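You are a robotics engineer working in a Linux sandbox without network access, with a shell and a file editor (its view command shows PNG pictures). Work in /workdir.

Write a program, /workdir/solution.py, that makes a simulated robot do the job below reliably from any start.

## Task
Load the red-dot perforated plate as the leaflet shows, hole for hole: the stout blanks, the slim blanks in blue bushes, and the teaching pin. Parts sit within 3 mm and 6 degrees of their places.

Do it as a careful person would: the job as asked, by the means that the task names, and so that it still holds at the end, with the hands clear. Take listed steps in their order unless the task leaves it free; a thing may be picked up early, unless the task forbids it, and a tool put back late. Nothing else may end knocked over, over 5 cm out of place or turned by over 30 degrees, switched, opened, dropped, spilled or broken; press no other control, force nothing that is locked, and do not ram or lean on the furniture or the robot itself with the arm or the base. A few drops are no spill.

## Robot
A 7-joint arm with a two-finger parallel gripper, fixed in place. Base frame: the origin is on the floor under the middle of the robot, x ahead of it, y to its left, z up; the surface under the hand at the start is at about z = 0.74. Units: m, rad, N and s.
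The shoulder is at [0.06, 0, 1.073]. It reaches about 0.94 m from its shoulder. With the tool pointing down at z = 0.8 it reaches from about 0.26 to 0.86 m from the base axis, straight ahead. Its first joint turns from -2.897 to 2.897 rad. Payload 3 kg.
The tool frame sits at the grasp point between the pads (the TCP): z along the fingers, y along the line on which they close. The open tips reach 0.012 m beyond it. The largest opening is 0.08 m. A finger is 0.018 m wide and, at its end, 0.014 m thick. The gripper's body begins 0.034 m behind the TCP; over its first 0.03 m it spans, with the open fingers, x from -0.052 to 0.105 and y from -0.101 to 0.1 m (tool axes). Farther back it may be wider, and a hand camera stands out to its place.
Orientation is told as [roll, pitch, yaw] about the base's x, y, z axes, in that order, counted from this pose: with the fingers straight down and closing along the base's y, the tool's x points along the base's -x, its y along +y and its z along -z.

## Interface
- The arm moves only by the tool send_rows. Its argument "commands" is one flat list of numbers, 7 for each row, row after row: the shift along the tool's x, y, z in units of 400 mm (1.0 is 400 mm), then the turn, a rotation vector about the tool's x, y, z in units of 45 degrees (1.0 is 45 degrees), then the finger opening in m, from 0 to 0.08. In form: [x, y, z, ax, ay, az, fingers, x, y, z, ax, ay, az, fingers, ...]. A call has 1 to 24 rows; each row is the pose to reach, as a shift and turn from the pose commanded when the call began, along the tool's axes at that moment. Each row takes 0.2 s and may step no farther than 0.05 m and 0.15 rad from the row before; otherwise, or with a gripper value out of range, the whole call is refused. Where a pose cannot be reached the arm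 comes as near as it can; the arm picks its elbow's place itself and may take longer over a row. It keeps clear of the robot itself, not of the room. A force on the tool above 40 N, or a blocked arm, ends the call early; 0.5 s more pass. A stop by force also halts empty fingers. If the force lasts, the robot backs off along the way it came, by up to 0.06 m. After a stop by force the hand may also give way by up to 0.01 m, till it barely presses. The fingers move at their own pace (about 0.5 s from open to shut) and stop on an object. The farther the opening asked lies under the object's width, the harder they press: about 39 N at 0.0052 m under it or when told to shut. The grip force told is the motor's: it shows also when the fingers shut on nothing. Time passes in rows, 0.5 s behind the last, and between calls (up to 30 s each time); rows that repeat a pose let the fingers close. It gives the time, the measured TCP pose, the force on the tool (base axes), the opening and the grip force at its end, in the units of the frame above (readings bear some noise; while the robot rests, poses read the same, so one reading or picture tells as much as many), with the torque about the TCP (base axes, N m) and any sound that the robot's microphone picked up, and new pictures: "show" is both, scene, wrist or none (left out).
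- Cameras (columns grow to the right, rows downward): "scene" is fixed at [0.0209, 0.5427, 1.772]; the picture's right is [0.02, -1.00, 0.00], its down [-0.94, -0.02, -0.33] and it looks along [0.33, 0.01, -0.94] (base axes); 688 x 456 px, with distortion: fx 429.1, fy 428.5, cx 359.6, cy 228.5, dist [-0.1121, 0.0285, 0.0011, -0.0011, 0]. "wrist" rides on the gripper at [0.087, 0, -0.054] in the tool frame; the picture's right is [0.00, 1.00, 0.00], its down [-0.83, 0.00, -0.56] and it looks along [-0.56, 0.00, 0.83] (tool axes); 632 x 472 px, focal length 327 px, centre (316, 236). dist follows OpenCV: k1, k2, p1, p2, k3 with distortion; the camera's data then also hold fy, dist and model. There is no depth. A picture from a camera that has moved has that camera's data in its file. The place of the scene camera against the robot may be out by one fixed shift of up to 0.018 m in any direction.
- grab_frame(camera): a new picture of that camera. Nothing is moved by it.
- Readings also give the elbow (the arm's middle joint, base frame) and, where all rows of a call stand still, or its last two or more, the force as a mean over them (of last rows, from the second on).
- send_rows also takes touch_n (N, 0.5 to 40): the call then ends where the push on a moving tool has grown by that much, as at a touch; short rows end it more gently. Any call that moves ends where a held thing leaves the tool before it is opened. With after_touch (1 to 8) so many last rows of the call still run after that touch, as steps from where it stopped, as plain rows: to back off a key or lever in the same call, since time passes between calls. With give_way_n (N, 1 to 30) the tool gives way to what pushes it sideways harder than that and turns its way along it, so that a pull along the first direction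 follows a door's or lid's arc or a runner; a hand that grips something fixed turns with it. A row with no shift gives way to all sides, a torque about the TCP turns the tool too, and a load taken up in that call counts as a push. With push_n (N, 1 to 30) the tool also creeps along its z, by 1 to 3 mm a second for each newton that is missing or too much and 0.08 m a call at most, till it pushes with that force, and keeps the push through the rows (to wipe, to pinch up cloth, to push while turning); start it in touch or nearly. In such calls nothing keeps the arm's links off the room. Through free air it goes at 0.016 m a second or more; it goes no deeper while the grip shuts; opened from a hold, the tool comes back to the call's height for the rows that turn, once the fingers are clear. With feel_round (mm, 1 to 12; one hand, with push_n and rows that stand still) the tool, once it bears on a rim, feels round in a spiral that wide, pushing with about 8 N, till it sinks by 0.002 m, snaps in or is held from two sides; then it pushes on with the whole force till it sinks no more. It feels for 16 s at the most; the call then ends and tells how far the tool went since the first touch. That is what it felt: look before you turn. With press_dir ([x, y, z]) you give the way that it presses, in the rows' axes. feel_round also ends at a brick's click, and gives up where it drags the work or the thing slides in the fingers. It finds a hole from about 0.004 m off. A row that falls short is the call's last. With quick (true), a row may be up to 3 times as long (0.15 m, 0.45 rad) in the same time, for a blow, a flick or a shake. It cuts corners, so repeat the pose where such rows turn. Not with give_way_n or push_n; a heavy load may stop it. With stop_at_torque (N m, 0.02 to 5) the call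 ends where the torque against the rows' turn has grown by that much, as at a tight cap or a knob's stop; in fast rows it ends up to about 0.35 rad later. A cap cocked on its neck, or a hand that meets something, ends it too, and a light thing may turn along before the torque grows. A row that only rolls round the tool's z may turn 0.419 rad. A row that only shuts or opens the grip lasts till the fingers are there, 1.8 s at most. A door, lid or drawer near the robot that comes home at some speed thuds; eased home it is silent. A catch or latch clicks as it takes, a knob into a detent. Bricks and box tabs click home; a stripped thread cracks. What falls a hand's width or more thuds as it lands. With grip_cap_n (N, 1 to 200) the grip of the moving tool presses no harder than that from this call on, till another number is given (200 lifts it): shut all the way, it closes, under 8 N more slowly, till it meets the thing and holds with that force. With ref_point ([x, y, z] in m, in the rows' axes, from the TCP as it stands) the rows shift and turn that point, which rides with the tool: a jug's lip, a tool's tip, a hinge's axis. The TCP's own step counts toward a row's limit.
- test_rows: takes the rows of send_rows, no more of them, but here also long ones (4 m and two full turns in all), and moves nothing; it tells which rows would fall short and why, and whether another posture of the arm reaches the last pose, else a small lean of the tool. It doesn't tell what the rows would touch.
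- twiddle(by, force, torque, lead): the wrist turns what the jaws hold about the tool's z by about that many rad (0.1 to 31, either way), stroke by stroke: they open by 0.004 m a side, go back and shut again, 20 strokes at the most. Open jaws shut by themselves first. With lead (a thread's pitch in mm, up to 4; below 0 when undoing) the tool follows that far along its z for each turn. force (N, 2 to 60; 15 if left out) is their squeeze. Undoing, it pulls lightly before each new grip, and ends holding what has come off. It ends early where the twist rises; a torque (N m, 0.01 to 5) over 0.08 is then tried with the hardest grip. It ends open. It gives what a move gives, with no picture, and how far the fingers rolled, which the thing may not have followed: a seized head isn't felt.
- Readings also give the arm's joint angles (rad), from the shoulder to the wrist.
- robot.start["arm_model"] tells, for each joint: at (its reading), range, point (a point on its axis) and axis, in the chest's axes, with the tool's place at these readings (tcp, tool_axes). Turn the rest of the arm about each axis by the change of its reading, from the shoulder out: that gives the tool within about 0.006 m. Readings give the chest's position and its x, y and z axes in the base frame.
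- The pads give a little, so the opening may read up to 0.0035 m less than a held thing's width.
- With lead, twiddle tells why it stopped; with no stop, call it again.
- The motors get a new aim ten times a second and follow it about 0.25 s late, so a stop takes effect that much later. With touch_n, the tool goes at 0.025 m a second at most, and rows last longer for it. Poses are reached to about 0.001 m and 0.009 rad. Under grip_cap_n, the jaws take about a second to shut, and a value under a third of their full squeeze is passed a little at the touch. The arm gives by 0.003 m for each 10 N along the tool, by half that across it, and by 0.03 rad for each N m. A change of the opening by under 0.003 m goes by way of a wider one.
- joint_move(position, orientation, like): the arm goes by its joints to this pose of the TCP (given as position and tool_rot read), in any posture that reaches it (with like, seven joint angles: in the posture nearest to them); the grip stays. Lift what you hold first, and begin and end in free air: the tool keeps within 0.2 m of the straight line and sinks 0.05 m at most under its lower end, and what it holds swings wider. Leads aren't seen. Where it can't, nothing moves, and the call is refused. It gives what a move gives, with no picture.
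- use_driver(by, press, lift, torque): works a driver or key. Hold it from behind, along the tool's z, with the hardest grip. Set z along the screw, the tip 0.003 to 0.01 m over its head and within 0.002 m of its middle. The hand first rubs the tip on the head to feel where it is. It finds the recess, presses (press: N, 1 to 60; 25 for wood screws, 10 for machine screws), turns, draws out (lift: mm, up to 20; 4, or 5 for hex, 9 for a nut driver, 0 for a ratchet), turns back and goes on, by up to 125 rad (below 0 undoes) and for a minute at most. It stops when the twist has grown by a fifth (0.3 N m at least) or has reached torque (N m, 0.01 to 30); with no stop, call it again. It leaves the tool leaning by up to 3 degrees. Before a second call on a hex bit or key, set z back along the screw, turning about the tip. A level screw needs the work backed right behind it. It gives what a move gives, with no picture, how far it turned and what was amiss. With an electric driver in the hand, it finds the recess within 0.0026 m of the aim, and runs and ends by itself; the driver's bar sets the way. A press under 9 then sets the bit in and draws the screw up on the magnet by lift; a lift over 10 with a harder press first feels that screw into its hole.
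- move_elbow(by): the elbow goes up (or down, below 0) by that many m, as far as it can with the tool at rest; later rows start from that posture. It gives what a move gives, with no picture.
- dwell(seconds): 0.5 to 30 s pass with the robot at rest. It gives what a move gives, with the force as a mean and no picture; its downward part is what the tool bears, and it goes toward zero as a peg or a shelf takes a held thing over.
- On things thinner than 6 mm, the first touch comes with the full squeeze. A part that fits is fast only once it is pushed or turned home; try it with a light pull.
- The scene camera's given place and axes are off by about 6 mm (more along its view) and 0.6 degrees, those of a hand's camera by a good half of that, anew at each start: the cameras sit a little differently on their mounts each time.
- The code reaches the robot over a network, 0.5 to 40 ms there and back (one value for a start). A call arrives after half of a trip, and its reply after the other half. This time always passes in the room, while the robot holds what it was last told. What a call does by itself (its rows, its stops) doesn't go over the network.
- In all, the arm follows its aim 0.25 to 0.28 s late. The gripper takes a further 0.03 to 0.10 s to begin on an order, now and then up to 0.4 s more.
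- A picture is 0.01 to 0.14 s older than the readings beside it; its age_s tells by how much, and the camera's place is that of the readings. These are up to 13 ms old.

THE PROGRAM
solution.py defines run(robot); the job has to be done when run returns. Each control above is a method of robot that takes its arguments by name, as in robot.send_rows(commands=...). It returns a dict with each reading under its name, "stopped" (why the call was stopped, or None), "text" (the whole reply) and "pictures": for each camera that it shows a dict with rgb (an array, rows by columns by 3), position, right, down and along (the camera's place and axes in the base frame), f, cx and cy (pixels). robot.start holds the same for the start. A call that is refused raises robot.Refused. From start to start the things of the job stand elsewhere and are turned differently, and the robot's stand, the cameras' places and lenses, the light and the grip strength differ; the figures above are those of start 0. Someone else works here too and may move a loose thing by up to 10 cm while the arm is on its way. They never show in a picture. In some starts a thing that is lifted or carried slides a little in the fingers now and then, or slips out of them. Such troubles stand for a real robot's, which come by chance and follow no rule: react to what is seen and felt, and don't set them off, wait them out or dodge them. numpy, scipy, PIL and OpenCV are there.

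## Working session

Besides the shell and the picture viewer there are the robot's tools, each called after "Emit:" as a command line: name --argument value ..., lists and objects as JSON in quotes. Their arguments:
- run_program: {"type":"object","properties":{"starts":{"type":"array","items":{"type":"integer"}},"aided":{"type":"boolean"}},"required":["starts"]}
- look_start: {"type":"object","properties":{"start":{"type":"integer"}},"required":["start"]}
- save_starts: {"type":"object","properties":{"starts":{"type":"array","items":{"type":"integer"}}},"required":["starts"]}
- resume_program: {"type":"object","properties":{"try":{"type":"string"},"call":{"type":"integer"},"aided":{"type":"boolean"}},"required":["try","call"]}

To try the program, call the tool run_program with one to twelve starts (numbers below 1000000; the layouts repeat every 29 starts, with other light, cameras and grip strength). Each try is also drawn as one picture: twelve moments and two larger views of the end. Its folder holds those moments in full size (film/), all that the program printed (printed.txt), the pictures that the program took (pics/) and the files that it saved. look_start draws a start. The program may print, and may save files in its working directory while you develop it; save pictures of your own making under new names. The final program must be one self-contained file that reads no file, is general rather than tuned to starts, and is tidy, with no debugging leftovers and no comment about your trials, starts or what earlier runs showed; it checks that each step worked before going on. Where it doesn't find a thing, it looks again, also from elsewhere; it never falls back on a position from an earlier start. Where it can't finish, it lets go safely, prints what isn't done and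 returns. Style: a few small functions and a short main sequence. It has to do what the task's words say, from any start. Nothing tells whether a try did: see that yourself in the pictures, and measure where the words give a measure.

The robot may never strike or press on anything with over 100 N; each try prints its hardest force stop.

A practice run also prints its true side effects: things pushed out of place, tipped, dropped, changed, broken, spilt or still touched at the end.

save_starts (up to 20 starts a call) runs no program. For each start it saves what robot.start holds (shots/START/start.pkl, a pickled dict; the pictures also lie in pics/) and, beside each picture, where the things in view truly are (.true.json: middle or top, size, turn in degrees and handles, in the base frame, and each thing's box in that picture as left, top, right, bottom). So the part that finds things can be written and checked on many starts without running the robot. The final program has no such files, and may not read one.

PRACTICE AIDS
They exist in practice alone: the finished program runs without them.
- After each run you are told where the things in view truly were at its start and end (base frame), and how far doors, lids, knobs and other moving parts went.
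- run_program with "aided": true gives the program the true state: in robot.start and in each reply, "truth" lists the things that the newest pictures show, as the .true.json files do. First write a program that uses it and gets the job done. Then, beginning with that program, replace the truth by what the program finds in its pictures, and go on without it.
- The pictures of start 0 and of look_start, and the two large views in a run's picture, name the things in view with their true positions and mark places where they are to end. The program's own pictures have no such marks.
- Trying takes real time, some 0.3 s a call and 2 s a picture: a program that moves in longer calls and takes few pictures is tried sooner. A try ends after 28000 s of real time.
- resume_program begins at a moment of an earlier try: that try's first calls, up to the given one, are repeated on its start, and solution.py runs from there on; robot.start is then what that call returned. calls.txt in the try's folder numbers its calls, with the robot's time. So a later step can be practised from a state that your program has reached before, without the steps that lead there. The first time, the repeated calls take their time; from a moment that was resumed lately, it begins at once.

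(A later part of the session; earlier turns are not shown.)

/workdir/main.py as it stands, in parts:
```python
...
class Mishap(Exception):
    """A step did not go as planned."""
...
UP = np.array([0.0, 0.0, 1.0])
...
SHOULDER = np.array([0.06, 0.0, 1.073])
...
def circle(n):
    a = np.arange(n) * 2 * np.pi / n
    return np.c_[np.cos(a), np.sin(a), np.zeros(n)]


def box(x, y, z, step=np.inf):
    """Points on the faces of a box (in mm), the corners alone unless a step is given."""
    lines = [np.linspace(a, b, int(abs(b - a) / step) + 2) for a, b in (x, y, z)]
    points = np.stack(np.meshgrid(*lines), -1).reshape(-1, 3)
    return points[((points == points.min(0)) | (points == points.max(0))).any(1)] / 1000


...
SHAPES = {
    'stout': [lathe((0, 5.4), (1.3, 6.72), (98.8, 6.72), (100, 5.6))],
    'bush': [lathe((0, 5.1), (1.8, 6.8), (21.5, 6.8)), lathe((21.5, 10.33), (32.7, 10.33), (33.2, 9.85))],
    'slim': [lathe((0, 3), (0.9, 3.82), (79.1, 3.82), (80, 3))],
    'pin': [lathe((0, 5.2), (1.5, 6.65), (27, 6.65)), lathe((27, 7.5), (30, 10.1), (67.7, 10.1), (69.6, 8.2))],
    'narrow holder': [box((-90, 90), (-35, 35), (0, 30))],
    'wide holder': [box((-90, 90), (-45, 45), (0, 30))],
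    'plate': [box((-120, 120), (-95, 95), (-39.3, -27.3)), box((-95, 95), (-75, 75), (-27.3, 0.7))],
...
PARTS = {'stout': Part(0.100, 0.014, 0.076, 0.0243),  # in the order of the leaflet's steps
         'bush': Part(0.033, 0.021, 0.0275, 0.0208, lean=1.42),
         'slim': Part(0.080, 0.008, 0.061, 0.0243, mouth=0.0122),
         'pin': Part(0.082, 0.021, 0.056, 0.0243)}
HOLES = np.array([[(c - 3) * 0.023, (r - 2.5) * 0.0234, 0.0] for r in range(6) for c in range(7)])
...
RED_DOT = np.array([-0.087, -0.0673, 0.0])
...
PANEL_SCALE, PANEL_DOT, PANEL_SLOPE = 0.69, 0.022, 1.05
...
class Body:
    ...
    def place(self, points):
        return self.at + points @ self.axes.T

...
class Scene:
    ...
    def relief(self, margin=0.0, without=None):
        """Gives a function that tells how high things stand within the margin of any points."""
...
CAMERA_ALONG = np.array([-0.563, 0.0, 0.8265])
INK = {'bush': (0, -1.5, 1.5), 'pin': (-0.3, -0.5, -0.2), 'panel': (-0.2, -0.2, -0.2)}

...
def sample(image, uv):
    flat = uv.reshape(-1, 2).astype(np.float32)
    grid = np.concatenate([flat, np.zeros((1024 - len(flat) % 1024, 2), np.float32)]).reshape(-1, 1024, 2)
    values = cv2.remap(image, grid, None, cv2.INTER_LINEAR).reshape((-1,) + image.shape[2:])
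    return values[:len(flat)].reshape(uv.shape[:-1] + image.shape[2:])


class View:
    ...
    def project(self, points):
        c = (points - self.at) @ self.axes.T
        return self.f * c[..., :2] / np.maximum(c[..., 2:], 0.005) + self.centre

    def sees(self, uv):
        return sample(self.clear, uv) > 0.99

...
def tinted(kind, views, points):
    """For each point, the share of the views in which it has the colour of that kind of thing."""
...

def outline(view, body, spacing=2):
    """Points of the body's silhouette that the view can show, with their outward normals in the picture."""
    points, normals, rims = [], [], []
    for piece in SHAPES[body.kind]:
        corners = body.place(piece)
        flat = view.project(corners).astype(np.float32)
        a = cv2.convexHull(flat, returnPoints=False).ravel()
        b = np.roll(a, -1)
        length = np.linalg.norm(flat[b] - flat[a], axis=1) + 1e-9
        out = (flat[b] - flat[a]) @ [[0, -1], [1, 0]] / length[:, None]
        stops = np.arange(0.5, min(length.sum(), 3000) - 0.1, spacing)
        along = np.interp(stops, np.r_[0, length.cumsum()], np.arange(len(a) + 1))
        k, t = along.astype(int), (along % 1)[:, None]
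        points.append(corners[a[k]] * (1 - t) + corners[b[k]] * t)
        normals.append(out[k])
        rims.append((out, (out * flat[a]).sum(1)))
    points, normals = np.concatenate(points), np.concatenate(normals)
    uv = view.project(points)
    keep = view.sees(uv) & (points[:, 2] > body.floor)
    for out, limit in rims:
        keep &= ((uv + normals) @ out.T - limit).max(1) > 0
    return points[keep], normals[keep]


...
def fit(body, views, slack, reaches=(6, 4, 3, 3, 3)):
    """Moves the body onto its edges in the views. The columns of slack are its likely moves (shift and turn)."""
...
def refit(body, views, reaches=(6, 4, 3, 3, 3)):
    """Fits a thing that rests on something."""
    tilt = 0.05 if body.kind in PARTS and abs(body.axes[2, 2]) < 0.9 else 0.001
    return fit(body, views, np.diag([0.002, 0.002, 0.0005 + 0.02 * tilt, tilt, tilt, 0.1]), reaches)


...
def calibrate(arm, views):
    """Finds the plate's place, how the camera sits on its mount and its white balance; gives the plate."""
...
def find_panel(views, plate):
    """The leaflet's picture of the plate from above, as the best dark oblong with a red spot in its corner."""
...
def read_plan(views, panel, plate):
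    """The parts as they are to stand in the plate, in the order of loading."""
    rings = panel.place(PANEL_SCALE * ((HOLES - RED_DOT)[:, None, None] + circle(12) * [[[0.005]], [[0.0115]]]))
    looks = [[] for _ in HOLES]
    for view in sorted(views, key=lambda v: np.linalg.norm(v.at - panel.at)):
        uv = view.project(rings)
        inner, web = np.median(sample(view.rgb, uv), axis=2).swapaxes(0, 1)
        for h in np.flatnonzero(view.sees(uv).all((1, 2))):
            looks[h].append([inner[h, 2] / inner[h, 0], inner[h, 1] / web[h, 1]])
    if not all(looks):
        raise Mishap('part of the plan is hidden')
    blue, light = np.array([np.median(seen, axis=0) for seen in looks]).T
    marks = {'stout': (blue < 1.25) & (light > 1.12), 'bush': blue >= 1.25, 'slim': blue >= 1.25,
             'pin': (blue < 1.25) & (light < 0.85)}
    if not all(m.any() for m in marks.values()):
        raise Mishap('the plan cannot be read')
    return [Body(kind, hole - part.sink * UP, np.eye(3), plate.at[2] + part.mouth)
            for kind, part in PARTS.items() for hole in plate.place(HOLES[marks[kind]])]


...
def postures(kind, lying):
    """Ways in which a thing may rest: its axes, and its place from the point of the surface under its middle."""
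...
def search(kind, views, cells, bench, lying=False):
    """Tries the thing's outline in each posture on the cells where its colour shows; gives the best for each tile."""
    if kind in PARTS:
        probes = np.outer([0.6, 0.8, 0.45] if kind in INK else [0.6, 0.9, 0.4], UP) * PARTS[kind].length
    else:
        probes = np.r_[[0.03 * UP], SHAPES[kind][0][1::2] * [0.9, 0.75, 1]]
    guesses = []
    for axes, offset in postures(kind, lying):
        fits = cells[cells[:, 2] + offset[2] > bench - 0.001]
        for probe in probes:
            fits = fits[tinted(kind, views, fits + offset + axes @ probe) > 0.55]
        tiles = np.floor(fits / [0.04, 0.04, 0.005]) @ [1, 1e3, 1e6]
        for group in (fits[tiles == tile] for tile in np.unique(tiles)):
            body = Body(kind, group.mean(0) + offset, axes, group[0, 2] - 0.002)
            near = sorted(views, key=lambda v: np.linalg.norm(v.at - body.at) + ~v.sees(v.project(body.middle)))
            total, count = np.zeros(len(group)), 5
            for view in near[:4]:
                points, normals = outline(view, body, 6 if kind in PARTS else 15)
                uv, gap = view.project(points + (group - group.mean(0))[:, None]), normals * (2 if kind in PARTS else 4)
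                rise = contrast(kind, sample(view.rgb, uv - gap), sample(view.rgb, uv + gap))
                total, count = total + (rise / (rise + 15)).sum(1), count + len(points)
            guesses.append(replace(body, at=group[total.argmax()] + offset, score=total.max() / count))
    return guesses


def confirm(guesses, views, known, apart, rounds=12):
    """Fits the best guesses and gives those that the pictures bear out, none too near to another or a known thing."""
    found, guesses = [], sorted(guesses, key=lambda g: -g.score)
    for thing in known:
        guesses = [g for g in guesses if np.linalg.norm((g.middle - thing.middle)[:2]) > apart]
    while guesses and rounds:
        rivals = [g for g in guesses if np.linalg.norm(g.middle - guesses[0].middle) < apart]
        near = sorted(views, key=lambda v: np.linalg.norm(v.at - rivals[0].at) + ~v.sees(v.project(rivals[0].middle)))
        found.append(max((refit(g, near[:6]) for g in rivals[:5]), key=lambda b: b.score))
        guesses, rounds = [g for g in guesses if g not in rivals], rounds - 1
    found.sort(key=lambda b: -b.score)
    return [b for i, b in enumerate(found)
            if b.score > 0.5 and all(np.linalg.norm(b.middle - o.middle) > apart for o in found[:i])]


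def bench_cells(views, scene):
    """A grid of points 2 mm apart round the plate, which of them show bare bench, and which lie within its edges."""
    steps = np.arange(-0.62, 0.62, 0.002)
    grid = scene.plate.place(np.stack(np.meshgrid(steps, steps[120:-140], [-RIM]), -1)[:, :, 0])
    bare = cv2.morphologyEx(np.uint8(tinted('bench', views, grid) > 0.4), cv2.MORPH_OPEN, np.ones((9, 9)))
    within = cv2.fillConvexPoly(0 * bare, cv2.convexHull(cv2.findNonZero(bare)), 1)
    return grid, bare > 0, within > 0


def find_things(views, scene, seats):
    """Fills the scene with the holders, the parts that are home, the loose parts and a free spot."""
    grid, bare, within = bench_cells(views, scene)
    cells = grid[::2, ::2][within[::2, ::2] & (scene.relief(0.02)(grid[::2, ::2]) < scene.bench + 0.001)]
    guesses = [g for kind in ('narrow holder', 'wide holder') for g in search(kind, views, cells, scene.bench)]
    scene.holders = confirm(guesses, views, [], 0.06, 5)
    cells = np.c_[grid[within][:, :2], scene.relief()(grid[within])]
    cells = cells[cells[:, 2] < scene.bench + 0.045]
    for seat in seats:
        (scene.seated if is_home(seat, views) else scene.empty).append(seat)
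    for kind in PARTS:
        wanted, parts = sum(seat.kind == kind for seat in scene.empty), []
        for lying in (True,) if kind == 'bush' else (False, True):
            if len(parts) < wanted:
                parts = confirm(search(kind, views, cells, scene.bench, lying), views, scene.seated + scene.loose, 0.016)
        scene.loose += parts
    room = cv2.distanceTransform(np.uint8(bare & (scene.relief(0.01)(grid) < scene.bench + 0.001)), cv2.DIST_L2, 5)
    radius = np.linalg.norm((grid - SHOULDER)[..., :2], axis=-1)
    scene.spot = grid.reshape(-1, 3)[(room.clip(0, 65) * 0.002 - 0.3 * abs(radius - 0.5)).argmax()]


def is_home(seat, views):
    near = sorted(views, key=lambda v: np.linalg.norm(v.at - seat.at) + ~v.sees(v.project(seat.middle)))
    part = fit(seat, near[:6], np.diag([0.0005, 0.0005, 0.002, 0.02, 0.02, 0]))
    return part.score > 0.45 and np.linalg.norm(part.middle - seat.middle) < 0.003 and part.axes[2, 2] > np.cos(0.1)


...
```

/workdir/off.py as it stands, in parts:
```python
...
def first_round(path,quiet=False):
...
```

View /workdir/tmp/a.png

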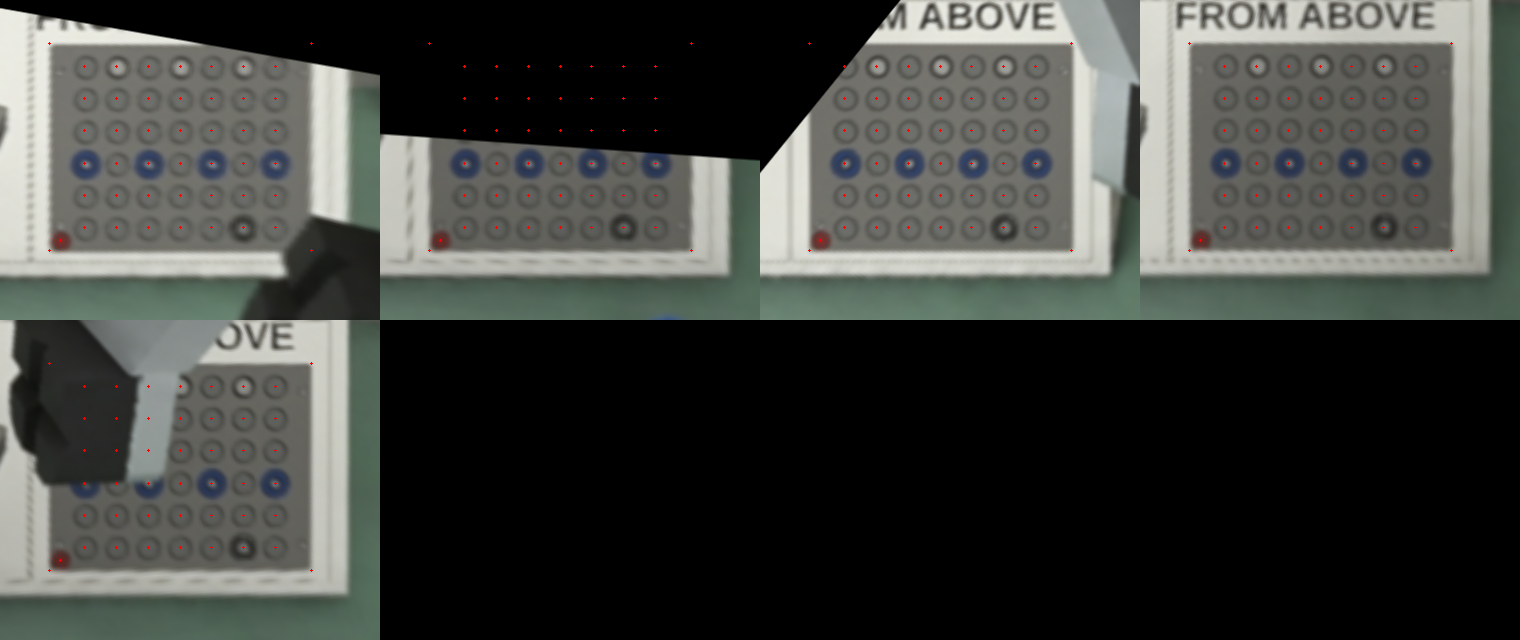

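```bash
cd /workdir && cat > t14.py <<'E'
from off import *
from main import *
np.set_printoptions(precision=2)
for st in (2,21,5,11,13):
  arm,s,V,T=first_round(f'runs/010_start{st}')
  pickle.dump((s,V,T),open(f'tmp/010_start{st}.pkl','wb'))
  plate=calibrate(arm,V); P=find_panel(V,plate)
  rings = P.place(PANEL_SCALE * ((HOLES - RED_DOT)[:, None, None] + circle(12) * np.array([.002,.0065,.0085,.0125])[:,None,None]))
  c=np.array([np.where(v.sees(v.project(rings)).all((1,2))[:,None,None],np.median(sample(v.rgb,v.project(rings)),2),np.nan) for v in V])
  n=(~np.isnan(c[...,0,0])).sum(0)
  L=np.nanmedian(c[...,:3,1]/c[...,3:,1],0); Bl=np.nanmedian(c[...,1,2]/c[...,1,0],0)
  sp=[36,38,40,14,16,18,20,5]; e=[h for h in range(42) if h not in sp]
  print(st,B:=round(P.score,2),'n',n.min(),'stout',L[sp[:3],0],'pin',L[5],'blue',Bl[sp[3:7]].min(),Bl[e+[5,36]].max(),'empty',L[e].min(0),L[e].max(0))
E
python t14.py
```

```text
the plan cannot be read
2 0.86 n 1 stout [1.34 1.34 1.35] pin [1.02 0.65 0.71] blue 1.6707959 0.95393443 empty [0.96 0.85 0.86] [0.98 0.9  0.9 ]
the plan cannot be read
21 0.83 n 1 stout [1.35 1.35 1.34] pin [1.02 0.61 0.69] blue 1.7686238 0.9598014 empty [0.95 0.83 0.83] [0.97 0.88 0.89]
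the plan cannot be read
5 0.89 n 2 stout [1.34 1.34 1.33] pin [1.07 0.47 0.58] blue 1.9486966 1.0114405 empty [0.95 0.79 0.77] [0.97 0.82 0.82]
the plan cannot be read
11 0.89 n 1 stout [1.36 1.36 1.36] pin [1.04 0.51 0.63] blue 1.9795127 0.9820324 empty [0.96 0.81 0.81] [0.97 0.84 0.86]
the plan cannot be read
13 0.89 n 2 stout [1.36 1.36 1.35] pin [1.06 0.57 0.66] blue 1.9768475 0.9809367 empty [0.95 0.83 0.83] [0.97 0.86 0.87]
```

```bash
cd /workdir && python - <<'E'
s=open('main.py').read()
a=s.index("    rings = panel.place("); b=s.index("    if not all(m.any()")
s=s[:a]+'''    radii = np.array([0.002, 0.0065, 0.0125])[:, None, None]
    rings = panel.place(PANEL_SCALE * ((HOLES - RED_DOT)[:, None, None] + circle(12) * radii))
    looks = [[] for _ in HOLES]
    for view in views:
        uv = view.project(rings)
        core, ring, web = np.median(sample(view.rgb, uv), axis=2).swapaxes(0, 1)
        for h in np.flatnonzero(view.sees(uv).all((1, 2))):
            looks[h].append([core[h, 1] / web[h, 1], ring[h, 1] / web[h, 1], ring[h, 2] / ring[h, 0]])
    if not all(looks):
        raise Mishap('part of the plan is hidden')
    tones = np.array([np.median(seen, axis=0) for seen in looks])
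    core, ring, blue = (tones / np.median(tones, axis=0)).T
    marks = {'stout': (blue < 1.3) & (core > 1.22), 'bush': blue > 1.3, 'slim': blue > 1.3,
             'pin': (blue < 1.3) & (ring < 0.86)}
'''+s[b:]
open('main.py','w').write(s)
E
time python off.py runs/010_start2 runs/010_start24 runs/010_start21
```

```text
runs/010_start2
[0 3.9s] calibrate plate(0.5445 0.4525 0.7793 ax 0.00 -0.00 1.00 s0.00) -45.0 mount [-0.0008 -0.0029  0.0009 -0.0031 -0.0063  0.0049]
[0 2.6s] find_panel panel(0.7335 0.4708 0.7608 ax -0.56 -0.66 0.50 s0.86)
[0 64.7s] find_things seats 12 empty 12 spot [0.     0.4964 0.74  ]
    wide holder(0.4487 0.9652 0.7404 ax -0.00 -0.00 1.00 s0.53)
    wide holder(0.7229 0.2568 0.7403 ax -0.00 0.00 1.00 s0.51)
    narrow holder(0.3230 0.6023 0.7402 ax 0.00 -0.00 1.00 s0.50)
    stout(0.3439 0.5960 0.7458 ax 0.00 -0.00 1.00 s0.81)
    stout(0.3862 0.5842 0.7455 ax 0.00 -0.00 1.00 s0.79)
    stout(0.3014 0.6078 0.7460 ax -0.00 -0.00 1.00 s0.78)
    stout(0.3439 0.5959 0.7692 ax -0.00 0.00 1.00 s0.66)
    bush(0.6315 0.3571 0.7496 ax 0.38 -0.92 0.05 s0.84)
    bush(0.5472 0.2884 0.7401 ax -0.00 0.00 1.00 s0.82)
    bush(0.7551 0.3384 0.7399 ax -0.00 -0.00 1.00 s0.78)
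    bush(0.7090 0.1350 0.7401 ax -0.00 -0.00 1.00 s0.76)
    slim(0.6951 0.3226 0.7454 ax -0.00 0.00 1.00 s0.70)
    slim(0.7261 0.2912 0.7457 ax -0.00 -0.00 1.00 s0.67)
    slim(0.7877 0.2286 0.7459 ax -0.00 -0.00 1.00 s0.64)
    slim(0.7567 0.2600 0.7459 ax -0.00 0.00 1.00 s0.64)
    pin(0.4599 0.6457 0.7401 ax -0.00 -0.00 1.00 s0.88)
st [-0.6 -0.2]; st [-0.1 -0.1]; st [0.2 0.2]; pi [-0.1 -0.3]; bu [0.2 0.4]; sl [0.1 0.6]; bu [-0.2  0.8]; sl [0.1 0.2]; bu [0.1 0.4]; sl [-0.3  0. ]; bu [-0. -0.]; sl [-0.3  0.6]; na [-0.   0.3]; wi [0.9 0.8]
[('st', 36), ('st', 38), ('st', 40), ('bu', 14), ('bu', 16), ('bu', 18), ('bu', 20), ('sl', 14), ('sl', 16), ('sl', 18), ('sl', 20), ('pi', 5)]
runs/010_start24
[0 3.8s] calibrate plate(0.4736 0.5235 0.7794 ax 0.00 -0.00 1.00 s0.00) -45.02 mount [-0.0013 -0.0006 -0.0068  0.0009  0.0017 -0.0012]
[0 2.2s] find_panel panel(0.6920 0.5458 0.7607 ax -0.60 -0.62 0.50 s0.87)
[0 64.2s] find_things seats 12 empty 12 spot [ 0.5539 -0.0776  0.7401]
    wide holder(0.6047 0.3026 0.7405 ax 0.00 -0.00 1.00 s0.66)
    narrow holder(0.3458 0.7443 0.7403 ax 0.00 0.00 1.00 s0.60)
    narrow holder(0.3471 1.0499 0.7407 ax -0.00 -0.00 1.00 s0.54)
    stout(0.4075 0.7208 0.7463 ax 0.00 -0.00 1.00 s0.82)
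    stout(0.3661 0.7359 0.7462 ax -0.00 0.00 1.00 s0.82)
    stout(0.3247 0.7509 0.7462 ax -0.00 0.00 1.00 s0.79)
    stout(0.9819 0.3546 0.7401 ax 0.00 -0.00 1.00 s0.60)
    stout(0.9972 0.3620 0.7401 ax 0.00 -0.00 1.00 s0.52)
    bush(0.7120 0.4264 0.7398 ax -0.00 -0.00 1.00 s0.87)
    bush(0.7646 0.2183 0.7399 ax -0.00 -0.00 1.00 s0.85)
    bush(0.4139 0.4230 0.7399 ax -0.00 0.00 1.00 s0.78)
    bush(0.7390 0.2402 0.7733 ax 0.00 0.00 -1.00 s0.77)
    slim(0.5638 0.3613 0.7459 ax 0.00 0.00 1.00 s0.77)
    slim(0.6745 0.2896 0.7460 ax -0.00 0.00 1.00 s0.64)
    slim(0.6378 0.3135 0.7461 ax 0.00 0.00 1.00 s0.62)
    slim(0.6007 0.3374 0.7458 ax 0.00 0.00 1.00 s0.62)
    slim(0.5638 0.3613 0.7699 ax 0.00 0.00 1.00 s0.61)
    slim(0.6376 0.3135 0.7704 ax -0.00 -0.00 1.00 s0.54)
    slim(0.6964 0.5635 0.7576 ax 0.00 -0.00 1.00 s0.52)
    pin(0.3051 0.6304 0.7406 ax 0.00 0.00 1.00 s0.88)
st [-0.3 -0.1]; st [ 0.1 -0.1]; st [-0.5 -0.2]; pi [0.1 0.5]; bu [0.  0.4]; sl [-0.2  0.3]; bu [1.  0.2]; sl [-0.3  0.4]; bu [-0.1 -0. ]; sl [-0.2  0.5]; bu [0.6 0.3]; sl [-0.5  0.6]; wi [0.7 0.6]; na [-0.2  1.3]
[('st', 36), ('st', 38), ('st', 40), ('bu', 14), ('bu', 16), ('bu', 18), ('bu', 20), ('sl', 14), ('sl', 16), ('sl', 18), ('sl', 20), ('pi', 5)]
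runs/010_start21
[0 4.1s] calibrate plate(0.5090 0.4878 0.7797 ax 0.00 -0.00 1.00 s0.00) -45.05 mount [-0.002   0.0036  0.0038  0.0006  0.0006  0.0005]
[0 2.6s] find_panel panel(0.6830 0.5322 0.7610 ax -0.58 -0.65 0.50 s0.83)
[0 64.6s] find_things seats 12 empty 12 spot [0.5566 0.0579 0.7404]
    wide holder(0.7211 0.3150 0.7411 ax 0.00 -0.00 1.00 s0.70)
    narrow holder(0.4018 0.9977 0.7403 ax 0.00 0.00 1.00 s0.53)
    stout(1.0150 0.3186 0.7402 ax -0.00 -0.00 1.00 s0.59)
    stout(0.3053 0.6785 0.7405 ax -0.00 -0.00 1.00 s0.55)
    stout(0.3364 0.6470 0.7402 ax -0.00 -0.00 1.00 s0.53)
    stout(0.9995 0.3114 0.7404 ax 0.00 -0.00 1.00 s0.52)
    bush(0.6072 0.2754 0.7743 ax 0.00 -0.00 -1.00 s0.87)
    bush(0.7319 0.1599 0.7406 ax -0.00 0.00 1.00 s0.82)
    bush(0.6299 0.2234 0.7404 ax -0.00 -0.00 1.00 s0.82)
    bush(0.6151 0.3918 0.7405 ax -0.00 -0.00 1.00 s0.81)
    slim(0.6910 0.3800 0.7459 ax -0.00 0.00 1.00 s0.68)
    slim(0.7551 0.3196 0.7466 ax -0.00 0.00 1.00 s0.64)
    slim(0.7230 0.3498 0.7464 ax -0.00 0.00 1.00 s0.63)
    slim(0.7861 0.2888 0.7467 ax -0.00 0.00 1.00 s0.61)
    pin(0.4338 0.3735 0.7407 ax -0.00 -0.00 1.00 s0.90)
st [ 31.3 -31.5]; st [0.3 0.5]; st [0.4 0. ]; pi [-0.2  0.5]; bu [-0.1 -0.1]; sl [-0. -0.]; bu [-0.1  0.4]; sl [ 0.  -0.2]; bu [ 0.1 -0.2]; sl [ 0.1 -0.4]; bu [ 0.2 -0.6]; sl [-0.9 -1.2]; wi [ 0.1 -0. ]; na [111.8 303.7]
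[('st', 36), ('st', 38), ('st', 40), ('bu', 14), ('bu', 16), ('bu', 18), ('bu', 20), ('sl', 14), ('sl', 16), ('sl', 18), ('sl', 20), ('pi', 5)]
real	3m11.943s
user	3m34.853s
sys	0m2.293s
```

```bash
cd /workdir && python - <<'E'
s=open('main.py').read()
def rep(a,b,n=1):
    global s
    assert s.count(a)>=1,a
    s=s.replace(a,b)
rep("[box((-90, 90), (-35, 35), (0, 30))]","[box((-90, 90), (-35, 35), (30, 30))]")
rep("[box((-90, 90), (-45, 45), (0, 30))]","[box((-90, 90), (-45, 45), (30, 30))]")
rep("INK = {'bush': (0, -1.5, 1.5), 'pin': (-0.3, -0.5, -0.2), 'panel': (-0.2, -0.2, -0.2)}",
"""INK = {'bush': (0, -1.5, 1.5), 'pin': (-0.3, -0.5, -0.2), 'panel': (-0.2, -0.2, -0.2),
       'narrow holder': (0.6, 0.2, 0.4), 'wide holder': (0.6, 0.2, 0.4)}""")
rep("""    guesses = []
    for axes, offset in postures(kind, lying):""","""    guesses, cells = [], cells[tinted(kind, views, cells + (0.006 if kind in PARTS else 0.03) * UP) > 0.4]
    for axes, offset in postures(kind, lying):""")
rep("probes = np.r_[[0.03 * UP], SHAPES[kind][0][1::2] * [0.9, 0.75, 1]]","probes = SHAPES[kind][0][::2] * [0.9, 0.75, 1]")
a=s.index("def confirm("); b=s.index("def bench_cells")
s=s[:a]+'''def confirm(guesses, views, known, apart, rounds=12):
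    """Fits the best guesses and gives those that the pictures bear out, none too near to another or a known thing."""
    def meet(a, b):
        return np.hypot(*(a.middle - b.middle)[:2]) < apart

    fitted, guesses = [], sorted(guesses, key=lambda g: -g.score)[:400]
    guesses = [g for g in guesses if not any(meet(g, thing) for thing in known)]
    while guesses and len(fitted) < rounds:
        rivals = [g for g in guesses if meet(g, guesses[0])]
        fitted.append(max((refit(g, nearest(views, g, 6)) for g in rivals[:5]), key=lambda b: b.score))
        guesses = [g for g in guesses if g not in rivals]
    fitted.sort(key=lambda b: -b.score)
    return [b for i, b in enumerate(fitted) if b.score > 0.3 and not any(meet(b, o) for o in fitted[:i])]


'''+s[b:]
rep("""            near = sorted(views, key=lambda v: np.linalg.norm(v.at - body.at) + ~v.sees(v.project(body.middle)))
""","")
rep("for view in near[:4]:","for view in nearest(views, body, 4):")
rep("""    near = sorted(views, key=lambda v: np.linalg.norm(v.at - seat.at) + ~v.sees(v.project(seat.middle)))
    part = fit(seat, near[:6],""","""    part = fit(seat, nearest(views, seat, 6),""")
rep("def outline(view, body, spacing=2):",'''def nearest(views, body, count):
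    """The views that show the body best."""
    return sorted(views, key=lambda v: np.linalg.norm(v.at - body.at) + ~v.sees(v.project(body.middle)))[:count]


def outline(view, body, spacing=2):''')
rep("""    cells = np.c_[grid[within][:, :2], scene.relief()(grid[within])]
    cells = cells[cells[:, 2] < scene.bench + 0.045]
""","""    radius = np.linalg.norm((grid - SHOULDER)[..., :2], axis=-1)
    cells = grid[within & (radius < 0.93) & (scene.relief(0.012)(grid) < scene.bench + 0.041)]
    cells[:, 2] = scene.relief()(cells)
""")
rep("""    radius = np.linalg.norm((grid - SHOULDER)[..., :2], axis=-1)
    scene.spot = grid.reshape(-1, 3)[(room.clip(0, 65) * 0.002 - 0.3 * abs(radius - 0.5)).argmax()]""",
"""    merit = 0.002 * room.clip(0, 65) - 0.2 * abs(radius - 0.5) - 0.1 * np.linalg.norm(grid - scene.plate.at, axis=-1)
    scene.spot = grid.reshape(-1, 3)[merit.argmax()]""")
open('main.py','w').write(s)
E
cat > t15.py <<'E'
from off import *
import cProfile,pstats
arm,s,V,T=first_round('runs/010_start21')
E
python -m cProfile -o tmp/p t15.py; python -c "
import pstats; pstats.Stats('tmp/p').sort_stats('cumtime').print_stats('main.py',16)" | cut -c1-150 | tail -22; python off.py runs/010_start21 runs/010_start11 | cut -c1-400
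```

```text
   List reduced from 2648 to 82 due to restriction <'main.py'>
   List reduced from 82 to 16 due to restriction <16>

   ncalls  tottime  percall  cumtime  percall filename:lineno(function)
        1    0.001    0.001   32.164   32.164 /workdir/main.py:698(look_round)
        1    0.024    0.024   23.399   23.399 /workdir/main.py:458(find_things)
        6    0.583    0.097   13.901    2.317 /workdir/main.py:410(search)
      407    0.566    0.001   11.187    0.027 /workdir/main.py:272(fit)
     4886    1.763    0.000    9.672    0.002 /workdir/main.py:258(edges)
     8946    2.789    0.000    8.006    0.001 /workdir/main.py:228(outline)
        5    0.014    0.003    7.704    1.541 /workdir/main.py:434(confirm)
      148    0.001    0.000    7.535    0.051 /workdir/main.py:443(<genexpr>)
      114    0.002    0.000    7.355    0.065 /workdir/main.py:286(refit)
      432    1.103    0.003    7.090    0.016 /workdir/main.py:210(tinted)
    50276    1.164    0.000    6.174    0.000 /workdir/main.py:166(sample)
    53896    6.044    0.000    6.044    0.000 /workdir/main.py:193(project)
        1    0.081    0.081    4.659    4.659 /workdir/main.py:332(calibrate)
        1    0.010    0.010    3.209    3.209 /workdir/main.py:360(find_panel)
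    31095    0.294    0.000    2.978    0.000 /workdir/main.py:197(sees)
       15    0.122    0.008    2.686    0.179 /workdir/main.py:294(find_plate)


runs/010_start21
[0 4.0s] calibrate plate(0.5090 0.4878 0.7797 ax 0.00 -0.00 1.00 s0.00) -45.05 mount [-0.002   0.0036  0.0038  0.0006  0.0006  0.0005]
[0 2.6s] find_panel panel(0.6830 0.5322 0.7610 ax -0.58 -0.65 0.50 s0.83)
[0 20.4s] find_things seats 12 empty 12 spot [0.2205 0.474  0.7404]
    wide holder(0.7203 0.3150 0.7409 ax -0.00 0.00 1.00 s0.87)
    narrow holder(0.2900 0.6940 0.7404 ax -0.00 -0.00 1.00 s0.86)
    wide holder(0.4056 1.0031 0.7404 ax -0.00 -0.00 1.00 s0.39)
    narrow holder(0.7110 0.3857 0.7405 ax 0.00 -0.00 1.00 s0.37)
    stout(0.3363 0.6471 0.7463 ax -0.00 -0.00 1.00 s0.75)
    stout(0.3053 0.6784 0.7460 ax -0.00 -0.00 1.00 s0.73)
    stout(0.2746 0.7099 0.7461 ax -0.00 -0.00 1.00 s0.67)
    bush(0.6072 0.2754 0.7743 ax 0.00 -0.00 -1.00 s0.87)
    bush(0.7319 0.1599 0.7406 ax -0.00 0.00 1.00 s0.82)
    bush(0.6299 0.2234 0.7404 ax -0.00 -0.00 1.00 s0.82)
    bush(0.6151 0.3918 0.7405 ax -0.00 -0.00 1.00 s0.81)
    slim(0.6910 0.3800 0.7459 ax -0.00 0.00 1.00 s0.68)
    slim(0.7551 0.3196 0.7465 ax -0.00 0.00 1.00 s0.65)
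    slim(0.7231 0.3498 0.7463 ax -0.00 0.00 1.00 s0.63)
    slim(0.7861 0.2888 0.7467 ax -0.00 0.00 1.00 s0.60)
    slim(0.3160 0.6842 0.7463 ax -0.00 -0.00 1.00 s0.30)
    pin(0.4338 0.3735 0.7407 ax -0.00 -0.00 1.00 s0.90)
st [ 0.6 -0.1]; st [0.3 0.4]; st [0.3 0.1]; pi [-0.2  0.5]; bu [-0.1 -0.1]; sl [ 0. -0.]; bu [-0.1  0.4]; sl [ 0.1 -0.2]; bu [ 0.1 -0.2]; sl [ 0.1 -0.4]; bu [ 0.2 -0.6]; sl [-0.9 -1.2]; wi [-0.7 -0. ]; na [ 0. -0.]
[('st', 36), ('st', 38), ('st', 40), ('bu', 14), ('bu', 16), ('bu', 18), ('bu', 20), ('sl', 14), ('sl', 16), ('sl', 18), ('sl', 20), ('pi', 5)]
runs/010_start11
[0 3.6s] calibrate plate(0.5086 0.4881 0.7792 ax 0.00 -0.00 1.00 s0.00) -45.0 mount [-0.0007  0.001   0.001  -0.0003  0.0082 -0.0024]
[0 2.1s] find_panel panel(0.7357 0.5131 0.7605 ax -0.58 -0.64 0.50 s0.89)
[0 19.6s] find_things seats 12 empty 12 spot [0.2201 0.474  0.7399]
    wide holder(0.7006 0.2557 0.7399 ax -0.00 0.00 1.00 s0.89)
    narrow holder(0.3892 0.7223 0.7405 ax 0.00 -0.00 1.00 s0.88)
    wide holder(0.4128 0.9953 0.7403 ax -0.00 0.00 1.00 s0.43)
    narrow holder(0.4343 0.6483 0.7404 ax 0.00 -0.00 1.00 s0.37)
    stout(0.4236 0.6660 0.7463 ax -0.00 -0.00 1.00 s0.81)
    stout(0.3778 0.7410 0.7463 ax 0.00 0.00 1.00 s0.81)
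    stout(0.4008 0.7036 0.7462 ax -0.00 -0.00 1.00 s0.81)
    stout(0.7013 0.2818 0.7457 ax -0.00 -0.00 1.00 s0.35)
    stout(0.7305 0.2445 0.7456 ax 0.00 0.00 1.00 s0.34)
    stout(0.6841 0.5545 0.7553 ax 0.00 0.00 1.00 s0.34)
    stout(0.8042 0.4415 0.7503 ax -0.00 0.00 1.00 s0.33)
    stout(0.7252 0.5175 0.7453 ax 0.00 -0.00 1.00 s0.33)
    stout(0.6707 0.3191 0.7456 ax -0.00 -0.00 1.00 s0.30)
    bush(0.7370 0.4146 0.7401 ax -0.00 -0.00 1.00 s0.88)
    bush(0.8380 0.3614 0.7399 ax -0.00 0.00 1.00 s0.88)
    bush(0.8034 0.2803 0.7399 ax -0.00 0.00 1.00 s0.86)
    bush(0.5126 0.2408 0.7398 ax -0.00 0.00 1.00 s0.85)
    slim(0.7613 0.2182 0.7454 ax -0.00 -0.00 1.00 s0.69)
    slim(0.3857 0.7597 0.7462 ax 0.00 -0.00 1.00 s0.38)
    slim(0.4093 0.7199 0.7462 ax 0.00 -0.00 1.00 s0.35)
    slim(0.7939 0.4546 0.7557 ax -0.00 -0.00 1.00 s0.34)
    pin(0.4652 0.8034 0.7403 ax 0.00 0.00 1.00 s0.86)
st [-0.2  0. ]; st [-0.2 -0.4]; st [-0.4 -0.1]; pi [-0.8  0.4]; bu [0.  0.4]; sl [  77.3 -106.8]; bu [-0.6  0.3]; sl [ 51.3 -70.8]; bu [-1.   0.6]; sl [ 25.3 -34.8]; bu [-0.4  0.8]; sl [-0.7  0.2]; wi [-0.4  0.7]; na [-0.8  0.3]
[('st', 36), ('st', 38), ('st', 40), ('bu', 14), ('bu', 16), ('bu', 18), ('bu', 20), ('sl', 14), ('sl', 16), ('sl', 18), ('sl', 20), ('pi', 5)]
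```

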